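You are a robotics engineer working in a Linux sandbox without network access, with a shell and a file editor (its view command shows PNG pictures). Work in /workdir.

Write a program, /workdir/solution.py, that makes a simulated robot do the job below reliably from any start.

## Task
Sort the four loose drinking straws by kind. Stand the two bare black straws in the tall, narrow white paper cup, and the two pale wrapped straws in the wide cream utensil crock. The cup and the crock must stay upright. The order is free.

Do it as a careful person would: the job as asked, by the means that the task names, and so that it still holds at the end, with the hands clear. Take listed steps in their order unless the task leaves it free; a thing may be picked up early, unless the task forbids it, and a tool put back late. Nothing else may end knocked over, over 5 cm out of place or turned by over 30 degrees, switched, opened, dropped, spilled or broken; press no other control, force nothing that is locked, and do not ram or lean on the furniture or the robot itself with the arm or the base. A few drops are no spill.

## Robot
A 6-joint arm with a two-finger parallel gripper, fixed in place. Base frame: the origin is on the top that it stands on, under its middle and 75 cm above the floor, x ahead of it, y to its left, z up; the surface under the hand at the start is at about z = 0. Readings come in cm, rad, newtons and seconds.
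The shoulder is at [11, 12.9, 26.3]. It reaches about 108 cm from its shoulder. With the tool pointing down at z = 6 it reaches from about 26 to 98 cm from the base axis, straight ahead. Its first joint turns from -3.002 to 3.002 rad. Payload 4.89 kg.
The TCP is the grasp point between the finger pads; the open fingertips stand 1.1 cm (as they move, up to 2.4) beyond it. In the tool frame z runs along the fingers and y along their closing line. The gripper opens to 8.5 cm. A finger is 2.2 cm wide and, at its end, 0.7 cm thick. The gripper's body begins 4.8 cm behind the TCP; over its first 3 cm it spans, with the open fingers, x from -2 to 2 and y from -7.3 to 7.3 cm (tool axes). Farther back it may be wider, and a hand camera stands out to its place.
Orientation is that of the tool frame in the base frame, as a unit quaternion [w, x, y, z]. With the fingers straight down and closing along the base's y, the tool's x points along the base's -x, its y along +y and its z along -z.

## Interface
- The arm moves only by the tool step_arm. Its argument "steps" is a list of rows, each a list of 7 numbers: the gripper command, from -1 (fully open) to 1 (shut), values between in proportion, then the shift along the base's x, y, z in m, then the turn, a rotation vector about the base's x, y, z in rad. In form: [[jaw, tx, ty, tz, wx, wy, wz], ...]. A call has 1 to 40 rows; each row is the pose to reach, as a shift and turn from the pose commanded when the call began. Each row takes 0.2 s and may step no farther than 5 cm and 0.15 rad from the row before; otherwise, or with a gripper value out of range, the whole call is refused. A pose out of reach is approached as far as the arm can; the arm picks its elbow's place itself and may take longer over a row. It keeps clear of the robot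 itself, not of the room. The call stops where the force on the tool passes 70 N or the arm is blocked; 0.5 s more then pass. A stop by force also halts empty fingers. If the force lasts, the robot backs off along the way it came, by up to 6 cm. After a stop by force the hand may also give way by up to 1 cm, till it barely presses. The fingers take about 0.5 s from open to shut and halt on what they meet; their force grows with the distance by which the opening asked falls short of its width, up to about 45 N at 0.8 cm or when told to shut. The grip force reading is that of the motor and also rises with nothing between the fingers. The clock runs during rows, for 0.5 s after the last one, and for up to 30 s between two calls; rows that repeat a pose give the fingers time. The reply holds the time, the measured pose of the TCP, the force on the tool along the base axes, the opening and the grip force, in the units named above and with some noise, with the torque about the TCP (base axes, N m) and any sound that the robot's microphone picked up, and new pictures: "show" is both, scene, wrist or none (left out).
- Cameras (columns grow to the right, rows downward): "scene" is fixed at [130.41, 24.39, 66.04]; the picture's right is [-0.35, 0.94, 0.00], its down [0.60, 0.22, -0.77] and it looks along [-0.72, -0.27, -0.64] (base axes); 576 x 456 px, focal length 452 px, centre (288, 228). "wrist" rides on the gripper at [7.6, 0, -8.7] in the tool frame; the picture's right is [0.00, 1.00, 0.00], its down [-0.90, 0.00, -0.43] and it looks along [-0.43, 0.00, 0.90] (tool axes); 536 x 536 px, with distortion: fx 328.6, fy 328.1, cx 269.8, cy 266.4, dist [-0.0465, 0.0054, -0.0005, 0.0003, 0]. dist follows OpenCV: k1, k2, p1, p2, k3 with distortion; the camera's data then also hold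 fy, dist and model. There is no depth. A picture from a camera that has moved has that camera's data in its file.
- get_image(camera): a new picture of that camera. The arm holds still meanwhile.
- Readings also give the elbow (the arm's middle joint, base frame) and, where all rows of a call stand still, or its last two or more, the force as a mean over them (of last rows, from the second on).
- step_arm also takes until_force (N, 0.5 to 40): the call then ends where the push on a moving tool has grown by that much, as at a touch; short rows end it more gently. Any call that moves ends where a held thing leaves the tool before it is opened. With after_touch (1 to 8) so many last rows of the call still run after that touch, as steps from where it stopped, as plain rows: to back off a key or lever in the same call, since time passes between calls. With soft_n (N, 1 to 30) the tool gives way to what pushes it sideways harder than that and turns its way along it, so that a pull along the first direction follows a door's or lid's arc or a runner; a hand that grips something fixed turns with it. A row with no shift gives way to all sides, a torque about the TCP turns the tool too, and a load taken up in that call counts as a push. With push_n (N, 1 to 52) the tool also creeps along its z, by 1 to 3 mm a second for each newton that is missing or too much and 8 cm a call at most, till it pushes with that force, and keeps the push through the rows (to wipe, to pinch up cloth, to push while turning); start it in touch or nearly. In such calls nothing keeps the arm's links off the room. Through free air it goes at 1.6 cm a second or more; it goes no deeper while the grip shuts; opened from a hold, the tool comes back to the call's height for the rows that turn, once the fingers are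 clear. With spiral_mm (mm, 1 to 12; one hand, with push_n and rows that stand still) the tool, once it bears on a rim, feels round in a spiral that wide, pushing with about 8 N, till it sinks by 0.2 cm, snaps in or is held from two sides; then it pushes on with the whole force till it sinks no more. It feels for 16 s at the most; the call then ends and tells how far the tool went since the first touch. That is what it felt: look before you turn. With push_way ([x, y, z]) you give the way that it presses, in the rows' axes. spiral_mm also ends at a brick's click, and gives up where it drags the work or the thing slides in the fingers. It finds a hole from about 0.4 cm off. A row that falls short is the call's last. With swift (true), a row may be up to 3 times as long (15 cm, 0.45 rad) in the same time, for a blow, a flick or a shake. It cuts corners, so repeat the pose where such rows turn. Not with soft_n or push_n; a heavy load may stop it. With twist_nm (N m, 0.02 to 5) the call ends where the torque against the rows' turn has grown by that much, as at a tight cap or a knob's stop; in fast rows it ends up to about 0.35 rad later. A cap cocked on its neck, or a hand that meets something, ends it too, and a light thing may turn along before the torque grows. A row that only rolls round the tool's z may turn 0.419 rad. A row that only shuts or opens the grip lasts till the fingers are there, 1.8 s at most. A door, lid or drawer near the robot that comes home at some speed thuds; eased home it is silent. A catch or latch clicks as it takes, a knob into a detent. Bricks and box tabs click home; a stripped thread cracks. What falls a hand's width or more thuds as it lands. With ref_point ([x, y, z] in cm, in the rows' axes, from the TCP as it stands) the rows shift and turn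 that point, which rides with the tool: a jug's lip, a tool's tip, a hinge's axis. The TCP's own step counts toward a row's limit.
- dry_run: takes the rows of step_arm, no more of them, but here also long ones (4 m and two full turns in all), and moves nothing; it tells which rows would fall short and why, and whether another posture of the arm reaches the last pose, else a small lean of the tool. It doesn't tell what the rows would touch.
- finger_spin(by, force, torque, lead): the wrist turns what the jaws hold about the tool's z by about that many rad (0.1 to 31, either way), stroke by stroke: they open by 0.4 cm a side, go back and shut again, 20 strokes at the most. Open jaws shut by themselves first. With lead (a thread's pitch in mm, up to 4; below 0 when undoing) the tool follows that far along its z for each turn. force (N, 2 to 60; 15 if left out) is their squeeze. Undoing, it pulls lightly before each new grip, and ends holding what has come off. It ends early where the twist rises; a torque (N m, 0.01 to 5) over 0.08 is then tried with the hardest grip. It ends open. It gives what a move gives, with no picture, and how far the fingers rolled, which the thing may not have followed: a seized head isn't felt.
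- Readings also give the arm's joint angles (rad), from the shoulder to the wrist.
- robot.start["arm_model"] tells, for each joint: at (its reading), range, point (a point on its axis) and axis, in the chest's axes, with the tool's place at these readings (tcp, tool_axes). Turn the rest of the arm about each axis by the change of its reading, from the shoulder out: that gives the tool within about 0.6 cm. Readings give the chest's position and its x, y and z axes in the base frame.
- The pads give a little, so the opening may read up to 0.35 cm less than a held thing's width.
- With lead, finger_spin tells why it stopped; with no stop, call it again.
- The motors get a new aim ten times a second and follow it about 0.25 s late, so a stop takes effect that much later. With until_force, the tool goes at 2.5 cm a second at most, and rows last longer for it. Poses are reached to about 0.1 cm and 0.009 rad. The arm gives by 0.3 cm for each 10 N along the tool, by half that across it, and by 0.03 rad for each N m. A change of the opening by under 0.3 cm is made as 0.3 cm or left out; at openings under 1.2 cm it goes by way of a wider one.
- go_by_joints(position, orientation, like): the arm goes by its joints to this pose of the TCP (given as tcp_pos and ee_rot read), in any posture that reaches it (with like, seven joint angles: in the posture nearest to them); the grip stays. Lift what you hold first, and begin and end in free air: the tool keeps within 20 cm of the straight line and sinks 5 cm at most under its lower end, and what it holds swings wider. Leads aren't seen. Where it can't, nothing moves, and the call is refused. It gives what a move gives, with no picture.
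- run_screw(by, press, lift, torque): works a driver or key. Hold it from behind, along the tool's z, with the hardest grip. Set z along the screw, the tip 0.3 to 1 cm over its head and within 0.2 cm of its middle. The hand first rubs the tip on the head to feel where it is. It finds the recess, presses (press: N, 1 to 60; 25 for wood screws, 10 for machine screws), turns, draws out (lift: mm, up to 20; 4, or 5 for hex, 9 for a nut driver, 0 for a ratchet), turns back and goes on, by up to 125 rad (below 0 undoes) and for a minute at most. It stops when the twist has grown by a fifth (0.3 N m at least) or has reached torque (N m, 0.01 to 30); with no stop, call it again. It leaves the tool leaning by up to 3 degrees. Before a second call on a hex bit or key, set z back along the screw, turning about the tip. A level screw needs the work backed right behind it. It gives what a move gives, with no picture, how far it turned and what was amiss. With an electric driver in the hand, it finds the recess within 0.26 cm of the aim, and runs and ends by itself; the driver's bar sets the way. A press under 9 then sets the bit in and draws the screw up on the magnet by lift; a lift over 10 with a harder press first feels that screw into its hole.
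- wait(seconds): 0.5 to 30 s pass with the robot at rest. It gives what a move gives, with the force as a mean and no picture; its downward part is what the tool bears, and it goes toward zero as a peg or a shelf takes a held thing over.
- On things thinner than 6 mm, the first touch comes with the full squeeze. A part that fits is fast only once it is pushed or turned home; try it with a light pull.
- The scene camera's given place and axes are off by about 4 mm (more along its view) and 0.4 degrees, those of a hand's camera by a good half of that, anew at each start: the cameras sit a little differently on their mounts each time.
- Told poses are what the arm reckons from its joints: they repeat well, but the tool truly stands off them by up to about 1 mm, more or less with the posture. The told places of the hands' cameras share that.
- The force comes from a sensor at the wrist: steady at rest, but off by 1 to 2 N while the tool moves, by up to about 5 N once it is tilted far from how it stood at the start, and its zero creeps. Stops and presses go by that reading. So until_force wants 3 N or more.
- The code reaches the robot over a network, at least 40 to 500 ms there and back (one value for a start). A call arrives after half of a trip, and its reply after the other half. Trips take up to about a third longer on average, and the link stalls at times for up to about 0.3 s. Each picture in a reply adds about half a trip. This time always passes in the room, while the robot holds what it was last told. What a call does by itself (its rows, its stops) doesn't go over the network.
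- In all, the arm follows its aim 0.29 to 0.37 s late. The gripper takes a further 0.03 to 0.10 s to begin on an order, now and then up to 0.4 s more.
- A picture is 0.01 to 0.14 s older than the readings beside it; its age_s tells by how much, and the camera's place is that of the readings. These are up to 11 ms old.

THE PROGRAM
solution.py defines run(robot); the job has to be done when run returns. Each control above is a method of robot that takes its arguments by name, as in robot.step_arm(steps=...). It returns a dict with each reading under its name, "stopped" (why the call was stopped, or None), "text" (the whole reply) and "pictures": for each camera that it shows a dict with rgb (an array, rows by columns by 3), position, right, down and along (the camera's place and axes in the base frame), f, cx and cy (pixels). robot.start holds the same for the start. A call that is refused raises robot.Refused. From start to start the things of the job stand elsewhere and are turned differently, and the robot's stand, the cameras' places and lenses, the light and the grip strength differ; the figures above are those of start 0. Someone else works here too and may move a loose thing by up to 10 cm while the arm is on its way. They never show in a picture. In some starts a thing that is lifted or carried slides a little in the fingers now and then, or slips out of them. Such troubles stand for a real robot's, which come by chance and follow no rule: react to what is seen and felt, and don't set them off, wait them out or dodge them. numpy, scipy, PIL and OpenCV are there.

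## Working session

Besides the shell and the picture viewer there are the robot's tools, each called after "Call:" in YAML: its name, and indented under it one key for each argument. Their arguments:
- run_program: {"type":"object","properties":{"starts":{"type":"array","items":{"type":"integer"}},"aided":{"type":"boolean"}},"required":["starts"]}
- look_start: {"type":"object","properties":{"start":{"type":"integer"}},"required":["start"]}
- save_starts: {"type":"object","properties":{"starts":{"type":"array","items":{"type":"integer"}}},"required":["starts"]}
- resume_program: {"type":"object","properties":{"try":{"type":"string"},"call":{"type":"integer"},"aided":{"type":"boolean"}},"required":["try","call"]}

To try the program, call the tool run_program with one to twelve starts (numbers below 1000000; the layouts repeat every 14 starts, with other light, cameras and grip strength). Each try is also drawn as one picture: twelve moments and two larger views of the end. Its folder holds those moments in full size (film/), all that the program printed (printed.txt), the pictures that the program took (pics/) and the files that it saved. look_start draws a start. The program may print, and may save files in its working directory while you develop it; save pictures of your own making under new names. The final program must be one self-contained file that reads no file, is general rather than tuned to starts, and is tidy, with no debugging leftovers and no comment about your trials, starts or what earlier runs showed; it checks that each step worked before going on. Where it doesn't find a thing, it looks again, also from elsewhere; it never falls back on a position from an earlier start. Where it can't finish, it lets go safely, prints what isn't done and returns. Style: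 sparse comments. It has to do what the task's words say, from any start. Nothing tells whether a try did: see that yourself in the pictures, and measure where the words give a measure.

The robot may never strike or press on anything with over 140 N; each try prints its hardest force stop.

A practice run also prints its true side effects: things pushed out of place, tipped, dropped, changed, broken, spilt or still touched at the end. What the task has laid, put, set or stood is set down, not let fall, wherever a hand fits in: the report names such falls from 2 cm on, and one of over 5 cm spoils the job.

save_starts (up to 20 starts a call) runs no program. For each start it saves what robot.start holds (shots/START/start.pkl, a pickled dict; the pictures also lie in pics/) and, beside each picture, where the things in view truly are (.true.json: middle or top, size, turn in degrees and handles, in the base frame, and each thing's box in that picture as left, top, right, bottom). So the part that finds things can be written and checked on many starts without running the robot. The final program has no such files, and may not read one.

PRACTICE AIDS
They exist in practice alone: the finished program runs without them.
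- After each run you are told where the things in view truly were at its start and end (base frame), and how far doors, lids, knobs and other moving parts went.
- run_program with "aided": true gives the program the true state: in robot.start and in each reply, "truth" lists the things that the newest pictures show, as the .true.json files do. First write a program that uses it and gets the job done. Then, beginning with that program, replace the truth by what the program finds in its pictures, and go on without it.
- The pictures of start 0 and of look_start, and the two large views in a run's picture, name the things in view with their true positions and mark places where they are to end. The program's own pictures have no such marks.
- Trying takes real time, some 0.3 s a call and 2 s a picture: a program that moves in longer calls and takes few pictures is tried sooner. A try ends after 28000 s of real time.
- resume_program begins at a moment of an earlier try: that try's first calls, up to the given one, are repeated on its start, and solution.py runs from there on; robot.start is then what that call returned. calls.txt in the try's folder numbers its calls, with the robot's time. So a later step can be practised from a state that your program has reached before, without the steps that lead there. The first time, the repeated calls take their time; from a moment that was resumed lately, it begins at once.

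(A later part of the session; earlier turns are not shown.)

```bash
cd /workdir; cat src/g_moves.py src/h_job.py
```

```text
# ---------------------------------------------------------------- choosing how to look, grasp and place

FINGERTIP = np.array([-1.1, 0.0, 2.33])
HOVER = 8.0


def spheres_of(straw):
    return None if straw is None else chain(*straw.ends, 12, 0.6)


def plan_look(arm, target, posts, held, turn):
    """Posture that shows a point from above; turn asks for a view from one side."""
    height = 50.0 if held is None else 57.0
    for aside in (turn, turn + 0.6, turn - 0.6):
        outward = bearing(target - arm.body.base) + aside
        for slant in np.radians((16, -16, 24, 32, 40, 48) if turn else (0, 8, -8, 16, -16, 24, 32, 40, 48)):
            frame = tool_frame(outward + np.pi, np.radians(10) - slant)
            eye = lifted(target, height) - heading(outward) * (height - target[2]) * np.tan(slant)
            q = arm.body.solve(eye - frame @ arm.camera, frame)
            if q is not None and arm.body.clearance(q, posts, spheres_of(held)) > 3:
                return q
    return None


@dataclass
class Grasp:
    """A pinch on a straw whose second end is the free tip; tcp has the fingertips on the ground under it."""
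    straw: Straw
    pinch: np.ndarray
    tcp: np.ndarray
    frame: np.ndarray
    hover: np.ndarray
    cost: float


def plan_grasp(arm, straw, posts, neighbours, failed):
    kind, options = straw.kind, []
    for ends in (straw.ends, straw.ends[::-1]):
        aimed = Straw(kind, ends)
        pinch = ends[1] - aimed.axis * (kind.home.height + 3.4)
        room = min([other.distance(pinch) for other in neighbours], default=9.0)
        drawback = 2 * max(0.0, 3 - room) + 4 * sum(np.linalg.norm(pinch - point) < 3 for point in failed)
        for tilt, skew in [(tilt, skew) for tilt in (47, 53, 44) for skew in (0, 3, -3, 6, -6, 9, -9)]:
            frame = tool_frame(bearing(aimed.axis) + np.radians(skew), np.radians(tilt))
            tcp = pinch - UP * kind.width / 2 - frame @ FINGERTIP
            low, hover = (arm.body.solve(tcp + UP * z, frame) for z in (0, HOVER))
            if low is None or hover is None or np.abs(low - hover).max() > 1:
                continue
            postures = np.array([low, hover])
            gap = arm.body.clearance(postures, posts)
            if gap > 1.5:
                cost = drawback + 0.15 * abs(tilt - 47) + 0.25 * abs(skew) + 0.6 * max(0.0, 4 - gap)
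                cost += 0.1 * max(0.0, 12 - arm.body.post_clearance(postures, posts)) + 0.15 * np.abs(hover - arm.joints).sum()
                options.append(Grasp(aimed, pinch, tcp, frame, hover, cost))
    return min(options, key=lambda grasp: grasp.cost, default=None)


@dataclass
class Placing:
    """The hand's pose with the straw's tip on the vessel's floor, and a posture that shows the mouth."""
    tcp: np.ndarray
    frame: np.ndarray
    survey: np.ndarray
    cost: float


def plan_placings(arm, held, vessel, other_posts):
    """Ways to stand the held straw so that it rests just short of the rim, best first."""
    body, shape, tip = arm.body, vessel.shape, held.ends[1]
    outward = bearing(lifted(vessel.xy, 0) - body.base)
    mouth = lifted(vessel.xy, shape.height)
    options = []
    for swing in np.radians(np.arange(-120, 121, 20)):
        for twist in np.radians((0, 45, -45, 90, -90, 135, -135)):
            lean = heading(outward + swing + twist)
            foot = lifted(vessel.xy, shape.floor) + 0.25 * shape.floor_radius * lean
            down = unit(foot - mouth - (shape.mouth - 0.95) * lean)
            frame = triad(down, heading(outward + swing)) @ triad(held.axis, UP).T
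            tcp = foot - frame @ tip
            over = tcp + UP * (shape.height + 2 - shape.floor)
            eye, sight = over + 2 * UP + frame @ arm.camera, frame @ unit(np.array([-0.05, 0.0, 1.0]))
            survey = over + 2 * UP + mouth - eye - sight * (shape.height - eye[2]) / sight[2]
            stops = [survey, (survey + over) / 2, over, (over + tcp) / 2, tcp, tcp - 10 * frame[:, 2]]
            postures = [body.solve(stop, frame) for stop in stops]
            if any(q is None for q in postures) or np.abs(np.diff(postures, axis=0)).max() > 0.8:
                continue
            postures = np.array(postures)
            gap = body.clearance(postures, other_posts)
            snug = body.post_clearance(postures, vessel.posts())
            swept = np.array([stop + frame @ point for stop in np.linspace(survey, over, 8) for point in held.points(20)]
                             + [point - UP * z for point in np.linspace(foot - 18 * down, foot, 16) for z in (0, -4)])
            apart = min([straw.distance(swept).min() for straw in vessel.straws], default=9.0)
            if gap > 2 and snug > 0.5:
                cost = max(0.0, 6 - gap) + max(0.0, 1.5 - snug) + 4 * max(0.0, 0.9 - apart) + abs(twist)
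                cost += abs(swing + twist - (0.7 if vessel.straws else -0.7)) * 0.5 + 0.3 * abs(swing)
                options.append(Placing(tcp, frame, postures[0], cost))
    return sorted(options, key=lambda placing: placing.cost)


def sweep_spots(near):
    """Points that cover the table within reach, nearest first."""
    spots = [radius * heading(angle) for radius, count in ((42, 5), (68, 7), (94, 8))
             for angle in np.linspace(-1.4, 1.4, count)]
    return sorted(spots, key=lambda spot: np.linalg.norm(spot[:2] - near[:2]))


# ---------------------------------------------------------------- the job

class Job:
    def __init__(self, robot):
        self.arm = Arm(robot)
        self.troubles = (Setback, robot.Refused)
        self.vessels = {kind: Vessel(kind) for kind in (WRAPPED, BARE)}
        self.leads = []
        self.failed = []
        self.held = None
        self.grasp = None

    def located(self):
        return [vessel for vessel in self.vessels.values() if vessel.xy is not None]

    def posts(self, without=None):
        return [post for vessel in self.located() if vessel is not without for post in vessel.posts()]

    def missing(self):
        return {kind: 2 - len(vessel.straws) for kind, vessel in self.vessels.items() if len(vessel.straws) < 2}

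    def add_lead(self, point):
        self.leads = [point] + [lead for lead in self.leads if np.linalg.norm((lead - point)[:2]) > 14]

    # Moving

    def check_hold(self):
        if self.held is not None and self.arm.opening < 0.3:
            name, middle = self.held.kind.name, self.arm.tcp + self.arm.frame @ self.held.middle
            self.held = None
            self.add_lead(middle)
            raise Setback(f"the {name} slipped out of the fingers")

    def check_move(self, stopped):
        self.check_hold()
        if stopped:
            raise Setback(f"the arm stopped: {stopped}")

    def route(self, q):
        return None if q is None else self.arm.body.route(self.arm.joints, q, self.posts(), spheres_of(self.held))

    def go(self, q):
        path = self.route(q)
        if path is None:
            raise Setback("no clear way to go")
        self.check_move(self.arm.follow(path))

    def slide(self, tcp, frame=None):
        self.check_move(self.arm.slide(tcp, frame))

    def feel(self, tcp, frame, step):
        """Move until something is touched; tells whether that happened."""
        touched = self.arm.slide(tcp, frame, step, until_force=3)
        self.check_hold()
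        return bool(touched)

    def look_down(self, target, turn=0.0):
        """A wrist picture of a point from above, or None where the arm can't get there."""
        path = self.route(plan_look(self.arm, target, self.posts(), self.held, turn))
        if path is None:
            return None
        if self.held is None:
            self.arm.set_jaw(8.5)
        self.check_move(self.arm.follow(path))
        return self.arm.look("wrist")

    # Vessels

    def taken(self, xy, vessel):
        return any(other is not vessel and np.linalg.norm(other.xy - xy) < 10 for other in self.located())

    def vessel_spots(self, vessel):
        if vessel.xy is not None:
            yield vessel.xy
        for xy, match in vessels_anywhere(self.arm.look("scene"), vessel.shape)[:4]:
            if match > 0.3 and not self.taken(xy, vessel):
                yield xy
        yield from sweep_spots([*self.leads, *self.scene_leads(), self.arm.tcp][0])

    def find_vessel(self, vessel):
        """Find a vessel standing upright; returns a picture of it from above, or None."""
        for spot in self.vessel_spots(vessel):
            for _ in range(2):
                view = self.look_down(lifted(spot, 10))
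                if view is None:
                    break
                xy, match = vessel_near(view, vessel.shape, spot[:2], 6)
                if match < 0.5:
                    xy, match = next(iter(vessels_anywhere(view, vessel.shape)), (xy, 0.0))
                if match < 0.35 or self.taken(xy, vessel):
                    break
                if match >= 0.5 and np.linalg.norm(xy - spot[:2]) < 5:
                    vessel.move_to(xy)
                    return view
                spot = xy
        vessel.xy, vessel.straws = None, []
        print(f"no upright {vessel.shape.name} is to be seen")
        return None

    def inspect(self, vessel, expected=0):
        """Find the straws that stand in a vessel, from more sides while there are fewer than expected."""
        view = self.find_vessel(vessel)
        if view is None:
            return
        straws = standing_straws(view, vessel.kind, vessel.xy)
        for turn in (1.0, -1.0):
            view = self.look_down(lifted(vessel.xy, 10), turn) if len(straws) < expected else None
            if view is not None:
                xy, match = vessel_near(view, vessel.shape, vessel.xy, 2)
                if match > 0.4:
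                    straws = max(straws, standing_straws(view, vessel.kind, xy), key=len)
        vessel.straws = straws

    def watch_vessels(self):
        """Follow vessels that the scene camera shows in a new place; tells whether any has moved."""
        view, moved = self.arm.look("scene"), []
        for vessel in self.located():
            xy, match = vessel_near(view, vessel.shape, vessel.xy, 12)
            if match > 0.55 and np.linalg.norm(xy - vessel.xy) > 4 and not self.taken(xy, vessel):
                vessel.move_to(xy)
                moved.append(vessel)
        for vessel in moved:
            self.inspect(vessel, len(vessel.straws))
        return bool(moved)

    # Loose straws

    def loose_in(self, view, centre, reach, step=0.08):
        for vessel in self.located():
            view.mask_vessel(vessel)
        return [seen for seen in lying_straws(view, centre, reach, step) if in_reach(seen.straw.middle)]

    def scene_leads(self):
        """Middles of the groups of straws that the scene camera seems to show."""
        found = self.loose_in(self.arm.look("scene"), (55, 0), 68, step=0.15)
        middles = np.array([seen.straw.middle for seen in found])
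        spots = []
        while len(middles):
            near = np.linalg.norm(middles - middles[0], axis=1) < 23
            spots.append(middles[near].mean(0))
            middles = middles[~near]
        return spots

    def failures(self, straw):
        return sum(kind is straw.kind and straw.distance(point) < 2.5 for kind, point in self.failed)

    def search(self, spots):
        for spot in list(spots):
            view = self.look_down(lifted(spot, LYING_Z))
            found = [] if view is None else self.loose_in(view, spot, 34)
            found = [seen for seen in found if self.failures(seen.straw) < 4
                     and self.vessels[seen.straw.kind].xy is not None]
            if found:
                self.add_lead(np.mean([seen.straw.middle for seen in found], 0))
                return min(found, key=lambda seen: (self.failures(seen.straw), -sum(seen.true_ends),
                                                    seen.straw.quality < 0.93, seen.straw.kind.pale))
        return None

    def next_straw(self):
        """A loose straw; None once both vessels are seen to be complete or no straw can be found."""
        seen = self.search(self.leads)
        if seen is None:
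            for vessel in self.vessels.values():
                self.inspect(vessel, 2 if self.leads else 0)
            if any(vessel.kind in self.missing() for vessel in self.located()):
                seen = self.search(self.scene_leads()) or self.search(sweep_spots([*self.leads, self.arm.tcp][0]))
        return seen

    # Picking up

    def line_up(self, seen):
        """Hover over a straw until a fresh picture agrees with the planned grasp."""
        sightings, neighbours, settled = [seen], [], False
        kind = seen.straw.kind
        self.watch_vessels()
        for _ in range(5):
            straw = locate(sightings)
            self.grasp = grasp = plan_grasp(self.arm, straw, self.posts(), neighbours,
                                            [point for _, point in self.failed])
            if grasp is None:
                self.failed.append((kind, straw.middle))
                raise Setback(f"the {kind.name} can't be reached")
            if settled and np.abs(grasp.hover - self.arm.joints).max() < 0.2:
                return sightings
            self.arm.set_jaw(2.6)
            self.go(grasp.hover)
            if self.watch_vessels():
                settled = False
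                continue
            found = self.loose_in(self.arm.look("wrist"), straw.middle, 26)
            seen = min((seen for seen in found if seen.straw.kind is kind), default=None,
                       key=lambda seen: np.mean(straw.distance(seen.straw.points(9))))
            if seen is None:
                break
            neighbours = [other.straw for other in found if other is not seen]
            unmoved = np.linalg.norm((locate([seen]).middle - straw.middle)[:2]) < 1.5
            sightings = sightings[-1:] + [seen] if unmoved else [seen]
            settled = unmoved and any(seen.true_ends)
        self.failed.append((kind, grasp.pinch))
        raise Setback(f"the {kind.name} isn't where it was")

    def pick(self, seen):
        arm = self.arm
        sightings = self.line_up(seen)
        grasp, kind = self.grasp, seen.straw.kind
        self.failed.append((kind, grasp.pinch))
        self.slide(grasp.tcp + UP * HOVER, grasp.frame)
        self.slide(grasp.tcp + UP * 2.0, grasp.frame)
        touched = self.feel(grasp.tcp - UP * min(1.5, grasp.pinch[2] + 0.4), grasp.frame, 0.25)
        self.slide(arm.tcp + UP * 0.1)
        arm.grip(0)
        if not 0.3 < arm.opening < 0.95:
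            raise Setback(f"the fingers closed to {arm.opening:.1f} cm, not on one {kind.name}")
        seen = trace(arm.look("wrist"), Straw(kind, np.array([grasp.pinch + 3 * grasp.straw.axis, grasp.straw.ends[1]])))
        if seen is None or seen.true_ends[1] and np.linalg.norm(seen.straw.ends[1] - grasp.straw.ends[1]) > 2.5:
            raise Setback(f"the {kind.name} doesn't lie in the fingers as planned")
        self.failed.pop()
        ends = grasp.straw.ends.copy()
        rise = (arm.tcp - grasp.tcp)[2] - 0.1
        if touched and abs(rise) < 0.8:
            ends[:, 2] += rise
        ends = (ends - arm.tcp) @ arm.frame
        ends[:, 1] -= ((grasp.pinch - arm.tcp) @ arm.frame)[1]
        self.held = Straw(kind, ends)
        self.slide(arm.tcp + UP * HOVER)
        self.go(arm.body.raised(arm.joints, 21))

    # Standing

    def approach(self, vessel):
        """Bring the held straw's tip near the mouth; returns a placing that fits a fresh picture."""
        for _ in range(4):
            if vessel.xy is None:
                break
            placings = plan_placings(self.arm, self.held, vessel, self.posts(without=vessel))
            placing = next((p for p in placings[:8] if self.route(p.survey) is not None), None)
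            if placing is None:
                raise Setback(f"the {vessel.shape.name} can't be reached")
            self.go(placing.survey)
            xy, match = vessel_near(self.arm.look("wrist"), vessel.shape, vessel.xy, 3)
            shift = lifted(xy - vessel.xy, 0)
            if match > 0.4 and np.linalg.norm(shift) < 2:
                vessel.move_to(xy)
                placing.tcp += shift
                return placing
            self.inspect(vessel, len(vessel.straws))
        raise Setback(f"the {vessel.shape.name} is out of sight")

    def lower(self, vessel, placing):
        """Lower the straw through the mouth; tells whether it has come to stand on the floor."""
        depth = vessel.shape.height - vessel.shape.floor
        self.slide(placing.tcp + UP * (depth + 2), placing.frame)
        if self.feel(placing.tcp + UP * (depth - 4), placing.frame, 0.5):
            return False
        xy, match = vessel_near(self.arm.look("wrist"), vessel.shape, vessel.xy, 3)
        if match < 0.25 or np.linalg.norm(xy - vessel.xy) > 2:
            return False
        return self.feel(placing.tcp - UP * 1.8, placing.frame, 0.4) and (self.arm.tcp - placing.tcp)[2] < 2.0

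    def place(self):
        arm, vessel = self.arm, self.vessels[self.held.kind]
        for _ in range(3):
            placing = self.approach(vessel)
            if self.lower(vessel, placing):
                self.slide(arm.tcp + UP * 0.15)
                self.held = None
                arm.grip(3.2)
                self.slide(arm.tcp - 10 * placing.frame[:, 2])
                before = len(vessel.straws)
                self.inspect(vessel, min(before + 1, 2))
                if len(vessel.straws) <= before:
                    self.add_lead(placing.tcp)
                    raise Setback(f"the {vessel.kind.name} isn't seen standing in the {vessel.shape.name}")
                return
            self.slide(lifted(arm.tcp, placing.tcp[2] + vessel.shape.height + 3))
            self.inspect(vessel, len(vessel.straws))
        raise Setback(f"the {vessel.kind.name} doesn't go down into the {vessel.shape.name}")

    # Putting things right

    def put_back(self):
        grasp = self.grasp
        self.failed.append((grasp.straw.kind, grasp.pinch))
        self.go(grasp.hover)
        self.feel(grasp.tcp - UP * 1.0, grasp.frame, 0.4)
        self.held = None

    def recover(self):
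        """Lay down what is held and take the hand up and away."""
        arm = self.arm
        for _ in range(3):
            try:
                if self.held is not None:
                    if 10 < arm.tcp[2] < 36:
                        self.slide(lifted(arm.tcp, 38))
                    self.put_back()
                arm.grip(3.2)
                arm.slide(arm.tcp + UP * HOVER)
                return
            except self.troubles as trouble:
                print(trouble)

    def run(self):
        for _ in range(20):
            try:
                seen = self.next_straw()
                if seen is None:
                    break
                self.pick(seen)
                self.place()
            except self.troubles as trouble:
                print(trouble)
                self.recover()
        for kind, count in self.missing().items():
            print(f"Not done: {count} {kind.name}(s) not seen standing in the {kind.home.name}.")
        if not self.missing():
            print("Done: two black straws stand in the cup and two wrapped straws in the crock.")


def run(robot):
    Job(robot).run()
```

```bash
cd /workdir; cat src/b_view.py src/c_vessel.py src/d_straw.py
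```

```text
# ---------------------------------------------------------------- pictures

def sample(image, uv):
    flat = np.asarray(uv, np.float32).reshape(-1, 2)
    count = len(flat)
    flat = np.vstack([flat, np.zeros((-count % 1024, 2), np.float32)]).reshape(-1, 1024, 2)
    out = cv2.remap(image, flat, None, cv2.INTER_LINEAR, borderMode=cv2.BORDER_REPLICATE)
    return out.reshape(-1, *image.shape[2:])[:count].reshape(*np.shape(uv)[:-1], *image.shape[2:])


class View:
    """One picture with its camera."""

    def __init__(self, picture):
        self.rgb = np.asarray(picture["rgb"], np.float32)
        self.pos = np.array(picture["position"], float)
        self.axes = np.array([picture["right"], picture["down"], picture["along"]], float)
        self.f = np.array([picture["f"], picture.get("fy", picture["f"])], float)
        self.c = np.array([picture["cx"], picture["cy"]], float)
        self.dist = np.array(picture.get("dist", np.zeros(5)), float)
        self.size = np.array(self.rgb.shape[1::-1])
        self.white = self.rgb.min(2)
        self.clear = np.zeros(self.white.shape, np.float32)
        self.clear[2:-2, 2:-2] = 1
        self._slopes = {}

    def project(self, points):
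        c = (np.asarray(points, float) - self.pos) @ self.axes.T
        depth = np.maximum(c[..., 2], 0.01)
        x, y = np.clip(c[..., 0] / depth, -2, 2), np.clip(c[..., 1] / depth, -2, 2)
        k1, k2, p1, p2, k3 = self.dist
        r2 = x * x + y * y
        gain = 1 + r2 * (k1 + r2 * (k2 + r2 * k3))
        u = x * gain + 2 * p1 * x * y + p2 * (r2 + 2 * x * x)
        v = y * gain + 2 * p2 * x * y + p1 * (r2 + 2 * y * y)
        return np.stack([u, v], -1) * self.f + self.c

    def rays(self, uv):
        matrix = np.array([[self.f[0], 0, self.c[0]], [0, self.f[1], self.c[1]], [0, 0, 1]])
        flat = cv2.undistortPoints(np.asarray(uv, float).reshape(-1, 1, 2), matrix, self.dist)
        return unit(np.c_[flat.reshape(-1, 2), np.ones(len(flat))] @ self.axes)

    def on_level(self, uv, z):
        rays = self.rays(uv)
        return self.pos + rays * (z - self.pos[2]) / np.minimum(rays[:, 2:], -1e-3)

    def shows(self, uv):
        return sample(self.clear, uv) > 0.5

    def mask_hand(self, tcp, frame, opening):
        """Mark the part of a wrist picture that the gripper covers."""
        rows, columns = np.mgrid[:self.size[1]:4, :self.size[0]:4] + 1.5
        rays = self.rays(np.dstack([columns, rows])) @ frame
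        eye = (self.pos - tcp) @ frame
        covered = np.zeros(len(rays), bool)
        for face in (1.2, 0.0, -1.2):
            hit = eye + rays * (face - eye[0]) / np.minimum(rays[:, :1], -1e-3)
            behind = 2.6 - 1.2 * (opening / 8.5) ** 2 - hit[:, 2]
            beside = np.abs(hit[:, 1]) - opening / 2
            covered |= (behind > 0) & (beside > -0.15) & (beside < 1 + behind) | (hit[:, 2] < -4.8)
        self.clear *= cv2.resize(np.float32(~covered).reshape(rows.shape), tuple(self.size.tolist()))

    def mask_vessel(self, vessel):
        """Mark the part that a vessel and the straws in it cover."""
        ring = heading(np.arange(0, 6.28, 0.3))
        shape = vessel.shape
        parts = [np.vstack([lifted(vessel.xy, 0) + shape.foot * ring,
                            lifted(vessel.xy, shape.height) + shape.rim * ring])]
        parts += [np.vstack([end + 0.8 * ring for end in straw.ends]) for straw in vessel.straws]
        for points in parts:
            if np.all((points - self.pos) @ self.axes[2] > 3):
                cv2.fillConvexPoly(self.clear, cv2.convexHull(np.int32(self.project(points))), 0)

    def scale(self, point):
        """Pixels for each cm at a point."""
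        return self.f[0] / max((point - self.pos) @ self.axes[2], 5.0)

    def slopes(self, sigma):
        """Direction in which the picture gets whiter, fading out where the edge is faint."""
        if sigma not in self._slopes:
            soft = cv2.GaussianBlur(self.white, (0, 0), sigma)
            g = np.dstack([cv2.Sobel(soft, -1, 1, 0), cv2.Sobel(soft, -1, 0, 1)]) / 8
            self._slopes[sigma] = g / (np.linalg.norm(g, axis=2, keepdims=True) + 8 / sigma)
        return self._slopes[sigma]


# ---------------------------------------------------------------- finding the vessels

def outline_match(view, shape, places, sigma):
    """For each place: how well the picture's edges follow the vessel's outline, and how much of it is in view."""
    base = np.c_[places, np.zeros(len(places))][:, None]
    offset = view.pos[:2] - places
    facing = np.arctan2(offset[:, 1], offset[:, 0])[:, None]
    taper = (shape.rim - 0.2 - shape.foot) / shape.height
    graze = (shape.foot + taper * view.pos[2]) / np.maximum(np.linalg.norm(offset, axis=1), 0.1)
    spread = np.arccos(np.minimum(graze, 0.99))[:, None]
    levels = np.linspace(1.0, shape.height - 2, 9)[None]
    curves = [(facing + np.linspace(0, 2 * np.pi, 40, endpoint=False), shape.rim, shape.height, True),
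              (facing + spread * np.linspace(-0.9, 0.9, 10), shape.foot, 0.3, False),
              (facing + spread + 0 * levels, shape.foot + taper * levels, levels, False),
              (facing - spread + 0 * levels, shape.foot + taper * levels, levels, False)]
    total, seen, count = 0.0, 0.0, 0.0
    for angle, radius, z, is_rim in curves:
        axis = base + (z + 0 * angle)[..., None] * UP
        points = axis + (radius + 0 * angle)[..., None] * heading(angle)
        uv = view.project(points)
        tangent = np.gradient(uv, axis=1)
        normal = unit(tangent[..., ::-1] * [1, -1] + 1e-9)
        normal *= np.sign(np.sum(normal * (view.project(axis) - uv), -1))[..., None]
        exposed = np.ones(angle.shape, bool)
        if not is_rim:
            share = (shape.height - points[..., 2:]) / np.maximum(view.pos[2] - points[..., 2:], 1e-3)
            crossing = points + (view.pos - points) * share - base
            exposed = np.linalg.norm(crossing[..., :2], axis=-1) > shape.rim + 0.2
        visible = exposed & view.shows(uv)
        total += np.sum(np.sum(sample(view.slopes(sigma), uv) * normal, -1) * visible, 1)
        seen += visible.sum(1)
        count += exposed.sum(1)
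    return total / np.maximum(seen, 0.45 * count), seen / count


def paleness(view, shape, xy):
    """Share of the vessel's mouth that looks white or cream."""
    ring = np.concatenate([r * shape.rim * heading(np.arange(0, 6.28, 0.4)) for r in (0.3, 0.6, 0.8)])
    uv = view.project(lifted(xy, shape.height) + ring)
    colour = sample(view.rgb, uv)[view.shows(uv)]
    if len(colour) < 6:
        return 0.0
    return float(np.mean((colour.min(1) > 85) & (colour.min(1) > 0.72 * colour.max(1))))


def settle_vessel(view, shape, xy):
    pixel = 1 / view.scale(lifted(xy, shape.height))
    for reach, step, sigma in ((6, 1.5, 2.0), (2, 0.5, 1.2)):
        places = xy + square_grid(reach * pixel, step * pixel)
        match, _ = outline_match(view, shape, places, sigma)
        xy = places[np.argmax(match)]
    return xy, float(match.max()) * min(1.0, paleness(view, shape, xy) / 0.5)


def best_vessels(view, shape, places, sigma, count):
    match = np.concatenate([outline_match(view, shape, part, sigma)[0]
                            for part in np.array_split(places, len(places) // 2000 + 1)])
    found = []
    while len(found) < count and match.max() > 0.1:
        xy = places[np.argmax(match)]
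        match[np.linalg.norm(places - xy, axis=1) < 3] = 0
        found.append(settle_vessel(view, shape, xy))
    return sorted(found, key=lambda item: -item[1])


def vessels_anywhere(view, shape):
    """Likely places within the arm's reach, best first, each with its match."""
    soft = cv2.GaussianBlur(view.rgb, (0, 0), 2)
    pale = (soft.min(2) > 90) & (soft.min(2) > 0.72 * soft.max(2))
    pale = cv2.dilate(pale.astype(np.uint8), np.ones((9, 9), np.uint8))
    uv = np.argwhere(pale[::3, ::3])[:, ::-1] * 3.0
    if not len(uv):
        return []
    places = view.on_level(uv, shape.height)[:, :2]
    places = places[in_reach(places)]
    return best_vessels(view, shape, places, 2.0, 6) if len(places) else []


def vessel_near(view, shape, xy, reach):
    scale = view.scale(lifted(xy, shape.height))
    sigma = float(np.clip(np.round(0.3 * scale), 2, 4))
    found = best_vessels(view, shape, xy + square_grid(reach, min(1.5 * sigma / scale, 0.6)), sigma, 3)
    return found[0] if found else (xy, 0.0)


# ---------------------------------------------------------------- finding the straws

def ramp(value, low, high):
    return np.clip((value - low) / (high - low), 0, 1)


def bands(image, step, core, flank, gap):
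    """Means of a band along the rows' direction and of its two flanks; step is the rows' spacing in cm."""
    def mean(width):
        return cv2.GaussianBlur(image, (1, 0), 0, sigmaY=width / step / 3)

    shift = int(round(gap / step))
    sides = cv2.copyMakeBorder(mean(flank), shift, shift, 0, 0, cv2.BORDER_REPLICATE)
    return mean(core), sides[:-2 * shift], sides[2 * shift:]


def straw_evidence(rgb, kind, step):
    """Where a straw runs along the rows: 0 to 1, with a small extra that peaks on its centre line."""
    red, green, blue = cv2.split(rgb)
    tint = bands(blue / (red + 1), step, 0.3, 0.3, 0.6)[0]
    if kind.pale:
        core, left, right = bands(np.log(np.minimum(red, blue) + 10), step, 0.5, 0.3, 0.7)
        contrast = core - np.maximum(left, right)
        return (ramp(contrast, 0.03, 0.12) + 0.3 * ramp(contrast, 0, 1.5)) * ramp(tint, 0.8, 0.9) * (core > 4.85)
    light = np.log((red + green + blue) / 3 + 10)
    core, left, right = bands(light, step, 0.45, 0.3, 0.6)
    shadow = np.minimum(left, right) - core
    # On a dark top a black straw shows only by the glint along its back.
    core, left, right = bands(light, step, 0.15, 0.15, 0.3)
    glint = np.minimum(core - (left + right) / 2, 2 * (core - np.maximum(left, right)))
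    glint *= (core < 4.95) * ramp(tint, 0.75, 0.9)
    return np.maximum(ramp(shadow, 0.15, 0.4) + 0.3 * ramp(shadow, 0, 1.5),
                      ramp(glint, 0.06, 0.18) + 0.3 * ramp(glint, 0, 0.6))


def ribbon(view, straw, along, across):
    """Points on a band around a straw that faces the camera, and their pixels."""
    normal = unit(np.cross(straw.axis, straw.middle - view.pos))
    points = straw.ends[0] + along[None, :, None] * straw.axis + across[:, None, None] * normal
    return points, view.project(points)


def best_line(evidence, weights, play):
    """Row at each column of the straight line that gathers most evidence; its ends stay play rows from the middle."""
    middle, columns = len(evidence) // 2, np.arange(evidence.shape[1])
    used = np.flatnonzero(weights)
    share = (columns - used[0]) / (used[-1] - used[0])
    offsets = square_grid(play, 1.0)
    rows = middle + offsets[:, :1] * (1 - share) + offsets[:, 1:] * share
    rows = np.clip(np.round(rows), 0, len(evidence) - 1).astype(int)
    return rows[np.argmax(evidence[rows[:, used], used].sum(1))]


def best_run(gain):
    total = np.r_[0, np.cumsum(gain)]
    last = int(np.argmax(total - np.minimum.accumulate(total)))
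    return int(np.argmin(total[:last + 1])), last


@dataclass
class Sighting:
    """The stretch of a straw that one picture shows, and which of its ends are the straw's own."""
    straw: Straw
    eye: np.ndarray
    true_ends: list


def looks_like(kind, rgb, flanks):
    """Whether a line has a straw's colour and the same ground on both sides, unlike a crack or an edge."""
    red, green, blue = np.median(rgb, 0)
    light = (red + green + blue) / 3
    left, right = np.log(flanks.mean(-1) + 10)
    if np.median(np.abs(left - right)) > 0.45:
        return False
    return light > 160 and blue > 0.88 * red if kind.pale else 22 < light < 110 and blue > 0.68 * red


def trace(view, guess, play=0.8):
    """Follow a straw in a picture from a guess of its place; None if there is none."""
    step, length = 0.05, np.linalg.norm(guess.ends[1] - guess.ends[0])
    along = np.arange(-7, length + 7, 0.1)
    points, uv = ribbon(view, guess, along, np.arange(-play - 1.5, play + 1.5, step))
    shown = view.shows(uv)
    rgb = cv2.blur(sample(view.rgb, uv), (3, 1))
    evidence = straw_evidence(rgb, guess.kind, step) * shown
    rows = best_line(evidence, (along > 0) & (along < length), int(play / step))
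    columns = np.arange(len(along))
    profile = np.minimum(cv2.dilate(evidence, np.ones((3, 1), np.uint8))[rows, columns], 1)
    shown = shown[rows, columns]
    first, last = best_run(np.where(shown, profile - 0.35, -0.02))
    run = columns[first:last][shown[first:last]]
    if len(run) < 50:
        return None
    core, *flanks = (rgb[np.clip(rows[run] + int(side / step), 0, len(rgb) - 1), run] for side in (0, -0.9, 0.9))
    if not looks_like(guess.kind, core, np.array(flanks)):
        return None
    true_ends = [bool(first > 8 and shown[first - 8:first].all()),
                 bool(last < len(along) - 8 and shown[last:last + 8].all())]
    ends = points[rows[[first, last - 1]], [first, last - 1]]
    return Sighting(Straw(guess.kind, ends, float(profile[run].mean())), view.pos, true_ends)


def line_candidates(view, centre, reach, step):
    """Straw-long lines on the table, by a matched filter turned through all directions."""
    ticks = np.arange(-reach, reach, step)
    uv = view.project(np.dstack([*np.meshgrid(ticks + centre[0], ticks + centre[1]),
                                 np.full((len(ticks),) * 2, LYING_Z)]))
    top_view = np.dstack([sample(view.rgb, uv), sample(view.clear, uv)])
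    stride = 0.7
    size = (int(2 * reach / stride), len(ticks))
    found = []
    for angle in np.radians(np.arange(0, 180, 2.5)):
        basis = np.column_stack([heading(angle)[:2] * stride, heading(angle + np.pi / 2)[:2] * step])
        origin = reach - basis @ size / 2
        turned = cv2.warpAffine(top_view, np.c_[basis, origin] / step, size,
                                flags=cv2.INTER_LINEAR | cv2.WARP_INVERSE_MAP)
        for kind in KINDS:
            evidence = np.minimum(straw_evidence(turned[..., :3], kind, step), 1) * (turned[..., 3] > 0.9)
            evidence = cv2.dilate(evidence, np.ones((2 * int(0.16 / step) + 1, 1), np.uint8))
            count = int(kind.length / stride) | 1
            kernel = np.r_[[-1.5] * 4, 0, 0, np.ones(count), 0, 0, [-1.5] * 4] / count
            score = cv2.filter2D(evidence, -1, np.float32(kernel)[None], borderType=cv2.BORDER_CONSTANT)
            for _ in range(8):
                _, best, _, (column, row) = cv2.minMaxLoc(score)
                if best < 0.42:
                    break
                score[max(row - int(0.6 / step), 0):row + int(0.6 / step), max(column - count, 0):column + count] = 0
                middle = lifted(centre - reach + origin + basis @ (column, row), LYING_Z)
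                found.append(Straw(kind, middle + np.outer([-0.5, 0.5], heading(angle) * kind.length), best))
    return sorted(found, key=lambda straw: -straw.quality)


def runs_along(a, b, within):
    return np.median(b.distance(a.points(9))) < within


def lying_straws(view, centre, reach, step=0.08):
    """Sightings of the straws that lie on the table or the tray."""
    tried, found = [], []
    for guess in line_candidates(view, np.asarray(centre[:2]), reach, step):
        if len(tried) == 24 or any(other.kind is guess.kind and runs_along(guess, other, 0.6) for other in tried):
            continue
        tried.append(guess)
        seen = trace(view, guess)
        seen = seen and trace(view, seen.straw)
        if seen is None:
            continue
        seen.straw.ends = view.on_level(view.project(seen.straw.ends), LYING_Z)
        share = np.linalg.norm(np.diff(seen.straw.ends, axis=0)) / guess.kind.length
        shortest = 0.85 if all(seen.true_ends) else 0.55
        if any(seen.true_ends) and shortest < share < 1.15 and seen.straw.quality > 0.85:
            found.append(seen)
    # The shadow beside a wrapped straw can pass for a black one, so wrapped ones come first.
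    kept = []
    for seen in sorted(found, key=lambda seen: (not seen.straw.kind.pale, -seen.straw.quality)):
        if not any(runs_along(seen.straw, other.straw, 0.4 if other.straw.kind is seen.straw.kind else 1.1)
                   for other in kept):
            kept.append(seen)
    return kept


def locate(sightings):
    """The straw, at its full length, that best explains sightings from one or more places."""
    newest = sightings[-1]
    kind, axis = newest.straw.kind, newest.straw.axis

    def misfit(values):
        ends = values.reshape(2, 3)
        errors = [(np.linalg.norm(ends[1] - ends[0]) - kind.length) / 0.15,
                  (ends[:, 2].mean() - LYING_Z) / 1.0, (ends[1, 2] - ends[0, 2]) / 1.0]
        for seen in sightings:
            order = slice(None, None, 1 if seen.straw.axis @ axis > 0 else -1)
            rays = unit(seen.straw.ends[order] - seen.eye)
            normal = unit(np.cross(*rays))
            for end, ray, is_true in zip(ends - seen.eye, rays, seen.true_ends[order]):
                noise = 0.012 * np.linalg.norm(end) * (0.6 if seen is newest else 1.0)
                errors += [end @ normal / noise, is_true * (end @ np.cross(normal, ray)) / noise]
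        return errors

    fit = optimize.least_squares(misfit, newest.straw.ends.ravel(), loss="soft_l1")
    return Straw(kind, fit.x.reshape(2, 3), newest.straw.quality)



def standing_straws(view, kind, xy):
    """Up to two straws that stand on their vessel's floor and lean on its rim, seen from above."""
    shape = kind.home
    feet = square_grid(shape.floor_radius, 0.6)
    feet = feet[np.linalg.norm(feet, axis=1) < shape.floor_radius]
    feet = (np.c_[feet, np.zeros(len(feet))] + lifted(xy, shape.floor))[:, None]
    rests = lifted(xy, shape.height) + (shape.mouth - kind.width / 2) * heading(np.radians(np.arange(0, 360, 3)))
    feet, axes = (v.reshape(-1, 3) for v in np.broadcast_arrays(feet, unit(rests - feet)))
    normals = np.cross(axes, unit(feet - view.pos))
    broadside = np.linalg.norm(normals, axis=1) > 0.1
    feet, axes, normals = feet[broadside], axes[broadside], unit(normals[broadside])
    # A black straw shows against the cup's wall, a wrapped one by its tint and where it stands out over the rim.
    top = kind.length - 0.7 if kind.pale else shape.height - 1.5
    points = feet[:, None] + axes[:, None] * np.linspace(3, top, 16)[:, None]
    soft = np.log(cv2.GaussianBlur(view.rgb, (0, 0), 0.8) + 10)
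    cues = np.dstack([soft[..., 2], 3 * (soft[..., 2] - soft[..., 0])]) if kind.pale else -soft[..., 1:2] / 3
    core, left, right = (sample(cues, view.project(points + side * normals[:, None])) for side in (0, -0.7, 0.7))
    ridge = (core - np.maximum(left, right)).reshape(*points.shape[:2], -1).max(-1)
    crossing = points + (view.pos - points) * (shape.height - points[..., 2:]) / (view.pos[2] - points[..., 2:])
    exposed = (points[..., 2] > shape.height) | (np.linalg.norm(crossing[..., :2] - xy, axis=-1) < shape.mouth)
    evidence = (ramp(ridge, 0.04, 0.14) + 0.1 * ramp(ridge, 0, 1)) * exposed
    found = []
    while len(found) < 2:
        score = evidence.sum(1) / np.maximum(exposed.sum(1), 10)
        best = int(np.argmax(score))
        if score[best] < 0.65:
            break
        found.append(Straw(kind, feet[best] + np.outer([0, kind.length], axes[best]), float(score[best])))
        evidence *= np.abs((points - feet[best]) @ normals[best]) > kind.width
    return found
```

```bash
cd /workdir; cat dev/harness.py dev/sab1.py dev/t15.py dev/t18.py dev/show.py dev/rec.py; ls runs | tail -20
```

```text
# ================================================================ dev harness
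import pickle, traceback, inspect as _inspect, builtins
LOG = open('log.txt', 'w'); REC = []; EVENTS = []
def log(*a): builtins.print(*a, file=LOG, flush=True)
def print(*a): log('PRINT', *a); EVENTS.append(' '.join(map(str, a)))
_seen = {}
def _look(self, camera):
    r = self.robot.get_image(camera=camera); tag = _inspect.stack()[1].function
    if tag == 'look_down': tag += ':' + _inspect.stack()[2].function
    REC.append(dict(tag=tag, cam=camera, truth=r.get('truth', []), tcp=self.tcp, frame=self.frame, opening=self.opening))
    log(f"t{self.state['time_s']:.0f} look#{len(REC)} {camera} {tag} tcp {self.tcp.round(1)} open {self.opening}")
    for t in r.get('truth', []):
        if 'centre' in t and t['name'] in (CUP.name, CROCK.name, 'bamboo tray'):
            c = np.array(t['centre']); o = _seen.setdefault(t['name'], c)
            if np.linalg.norm(c - o) > 0.5: print('TRUE MOVE', t['name'], o, c); _seen[t['name']] = c
    job = JOB[0]
    if job.held is not None and camera == 'wrist':
        for t in r.get('truth', []):
            if 'straw' in t['name'] and 'centre' in t:
                d = (np.array(t['centre']) - self.tcp) @ self.frame - job.held.middle
                if np.linalg.norm(d) < 4:
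                    log('     held off', d.round(2))
                    if np.linalg.norm(d) > 1.0: print('HELD OFF', d.round(2))
    view = View(r['pictures'][camera])
    if camera == 'wrist': view.mask_hand(self.tcp, self.frame, self.opening)
    return view
Arm.look = _look
def _wrap(name, fmt):
    f = globals()[name]
    def g(*a, **k):
        r = f(*a, **k); log('    ', name, fmt(a, r)); return r
    globals()[name] = g
_wrap('vessel_near', lambda a, r: f"{a[1].name} {np.round(a[2], 1)} -> {np.round(r[0], 1)} {r[1]:.2f}")
_wrap('vessels_anywhere', lambda a, r: f"{a[1].name} " + ' '.join(f"{np.round(x, 0)}{s:.2f}" for x, s in r[:4]))
_wrap('standing_straws', lambda a, r: [(s.ends.round(1).tolist(), round(s.quality, 2)) for s in r])
_wrap('lying_straws', lambda a, r: [(s.straw.kind.name[0], s.straw.middle[:2].round(1).tolist(), round(s.straw.quality, 2), sum(s.true_ends)) for s in r])
_wrap('plan_grasp', lambda a, r: r and f"pinch {r.pinch.round(2)} cost {r.cost:.1f} q {r.hover.round(2)}")
_wrap('plan_placings', lambda a, r: r and f"n {len(r)} cost {r[0].cost:.1f} z {r[0].frame[:, 2].round(2)}")
_feel = Job.feel
def feel(self, tcp, frame, step):
    r = _feel(self, tcp, frame, step); log('     feel', r, 'left', (self.arm.tcp - tcp).round(2), self.arm.state['ft_force']); return r
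Job.feel = feel
JOB = []
def run(robot):
    JOB.append(Job(robot))
    try:
        SABOTAGE(JOB[0])
        JOB[0].run()
    except Exception:
        print(traceback.format_exc())
    finally:
        pickle.dump(REC, open('rec.pkl', 'wb'))
        builtins.print(' | '.join(e[:400] if e.startswith('Trace') else e[:70] for e in EVENTS).replace("Done: two black straws stand in the cup and two wrapped straws in the ", "DONE"))
def SABOTAGE(job): pass
def SABOTAGE(job):
    rng = np.random.default_rng(int(abs(job.arm.tcp.sum()) * 1000))
    arm = job.arm; st = dict(n=0); which = set(rng.choice(5, 2, replace=False) + 1)
    def drop(tag):
        log('SAB drop', tag, arm.tcp.round(1)); EVENTS.append('drop ' + tag)
        arm.grip(1.6); arm.grip(0)
    pick0, go0, lower0 = job.pick, job.go, job.lower
    def pick(seen):
        st['mode'] = None; pick0(seen); st['n'] += 1
        if st['n'] in which:
            st['mode'] = rng.choice(['top', 'carry', 'carry', 'over'])
            if st['mode'] == 'top': drop('top'); job.check_hold()
    def go(q):
        if job.held is not None and st.get('mode') == 'carry':
            st['mode'] = None; path = job.route(q); f = rng.uniform(0.2, 1.0)
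            arm.follow(path[:max(2, int(len(path) * f))]); drop(f'carry{f:.1f}'); job.check_hold()
        go0(q)
    def lower(vessel, placing):
        if st.get('mode') == 'over':
            st['mode'] = None; job.slide(placing.tcp + UP * rng.uniform(5, 17), placing.frame); drop('over'); job.check_hold()
        return lower0(vessel, placing)
    job.pick, job.go, job.lower = pick, go, lower
exec(open('/workdir/dev/ld.py').read())
class R: pass
L=layouts()
ves={1:{'cup':(88,-10)},10:{'cup':(45,-76)},11:{'crock':(105.7,7.6)},12:{'cup':(35,-72)}}
rng=np.random.default_rng(0)
for lay in range(14):
    r=R(); r.start=load(lay); arm=Arm(r)
    P={}
    for k,n,a in ((BARE,'paper cup','cup'),(WRAPPED,'utensil crock','crock')):
        P[k]=np.array(list(L[lay][n])[0][:2] if n in L[lay] else ves[lay][a],float)
    out=[]
    for k in KINDS:
        fr=tool_frame(0,np.radians(47)); pinch=FINGERTIP+np.array([0,0,.3])@fr; d=heading(0)@fr
        tip=pinch+d*(k.home.height+3.4); held=Straw(k,np.array([tip-d*k.length,tip]))
        for mv in [np.zeros(2)]+[10*heading(a)[:2] for a in np.arange(0,6.28,0.785)]:
            v=Vessel(k,P[k]+mv); o=Vessel(KINDS[k is BARE],P[KINDS[k is BARE]])
            q=plan_look(arm,lifted(v.xy,10),v.posts(),None,0); q2=plan_look(arm,lifted(v.xy,10),v.posts(),held,0); q3=plan_look(arm,lifted(v.xy,10),v.posts(),None,1.0)
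            t0=time.time(); pl=plan_placings(arm,held,v,o.posts()); dt=time.time()-t0
            txt=''.join('x' if a is None else '.' for a in (q,q2,q3))
            if pl:
                p=pl[0]; foot=p.tcp+p.frame@tip; up=-(p.frame@d); rest=lifted(v.xy,k.home.height)+(k.home.mouth-.3)*unit(lifted(up,0))
                v.straws=[Straw(k,foot+np.outer([0,k.length],unit(rest-foot)))]
                p2=plan_placings(arm,held,v,o.posts())
                txt+=f"{p.cost:.1f}/{p2[0].cost:.1f}" if p2 else f"{p.cost:.1f}/NONE"
            else: txt+='NONE'
            out.append(txt)
        out.append('|')
    print(lay,' '.join(out).replace('...',''),round(dt,2))
exec(open('/workdir/dev/ld.py').read())
import re
class R: pass
rows=[]
for i in (9,2):
    r=R(); r.start=load(i); b=Body(r.start)
    for path,text in pickle.load(open(f'runs/013_start{i}/cal.pkl','rb')):
        def feats(q):
            up,fo,kn,ha,ti=b.spheres(q)
            return [b.clearance(q,[]),sphere_gap(kn,up).min(),sphere_gap(ha,up).min(),post_gap(np.concatenate([kn,ha],-2),b.base[:2],7.5,b.base[2]+7).min(),np.atleast_2d(q)[:,2].max()]
        m=re.search(r'\(row (\d+): (.*?);',text)
        if m: 
            k=int(m[1])-1; rows.append((1,m[2][:40],k,feats(path[k]),path[k],b.pose(path[k])[0],Rotation.from_matrix(b.pose(path[k])[1]@b.pose(path[0])[1].T).magnitude()))
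        else: rows.append((0,text[:20],-1,feats(path),path[-1],b.pose(path[-1])[0]))

print(sorted(round(r[6],2) for r in rows if r[1].startswith('joint')))
for r in sorted([r for r in rows if r[1].startswith('the arm')],key=lambda r:-r[3][0]): print(r[2],np.round(r[3],1),r[4].round(2),r[5].round())
G=np.array([r[3] for r in rows if not r[0]]); print(np.percentile(G,[0,1,5,25,50,95,100],axis=0).round(1))
import sys; sys.path.insert(0,'/workdir/dev')
from rec import *; from tile import tile
R=list(records(sys.argv[1])); idx=[int(a) for a in sys.argv[4:]]
tile([cv2.imread(R[i-1]['file']) for i in idx],'/workdir/dev/t.png',int(sys.argv[2]),float(sys.argv[3]),[f"{i} {R[i-1]['tag']}" for i in idx])
for i in idx: print(i,[(t['name'][0],t['centre'],t['yaw'],t['tilt'],t['foot_top_z']) for t in R[i-1]['truth'] if 'straw' in t['name'] and 'centre' in t])
import glob,pickle,os,json,cv2,numpy as np
def loadpic(path):
    p=json.load(open(path[:-4]+'.json')); p['rgb']=cv2.imread(path)[:,:,::-1].copy(); return p
def records(pattern,tags=None):
    for d in sorted(glob.glob('/workdir/runs/'+pattern)):
        if not os.path.exists(d+'/rec.pkl'): continue
        R=pickle.load(open(d+'/rec.pkl','rb'))
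        fs=[f for f in sorted(glob.glob(d+'/pics/*.png')) if not os.path.basename(f).startswith('000_')]
        if len(fs)!=len(R): print('mismatch',d,len(fs),len(R)); continue
        for r,f in zip(R,fs):
            r['file']=f; r['name']=os.path.basename(d)+'/'+os.path.basename(f)[:3]
            if tags is None or r['tag'] in tags: yield r
010_start47
010_start48
010_start49
010_start50
010_start51
010_start52
010_start55
011_start12
011_start18
011_start3
011_start34
011_start35
011_start36
011_start37
011_start38
011_start41
011_start47
012_start37
013_start2
013_start9
```

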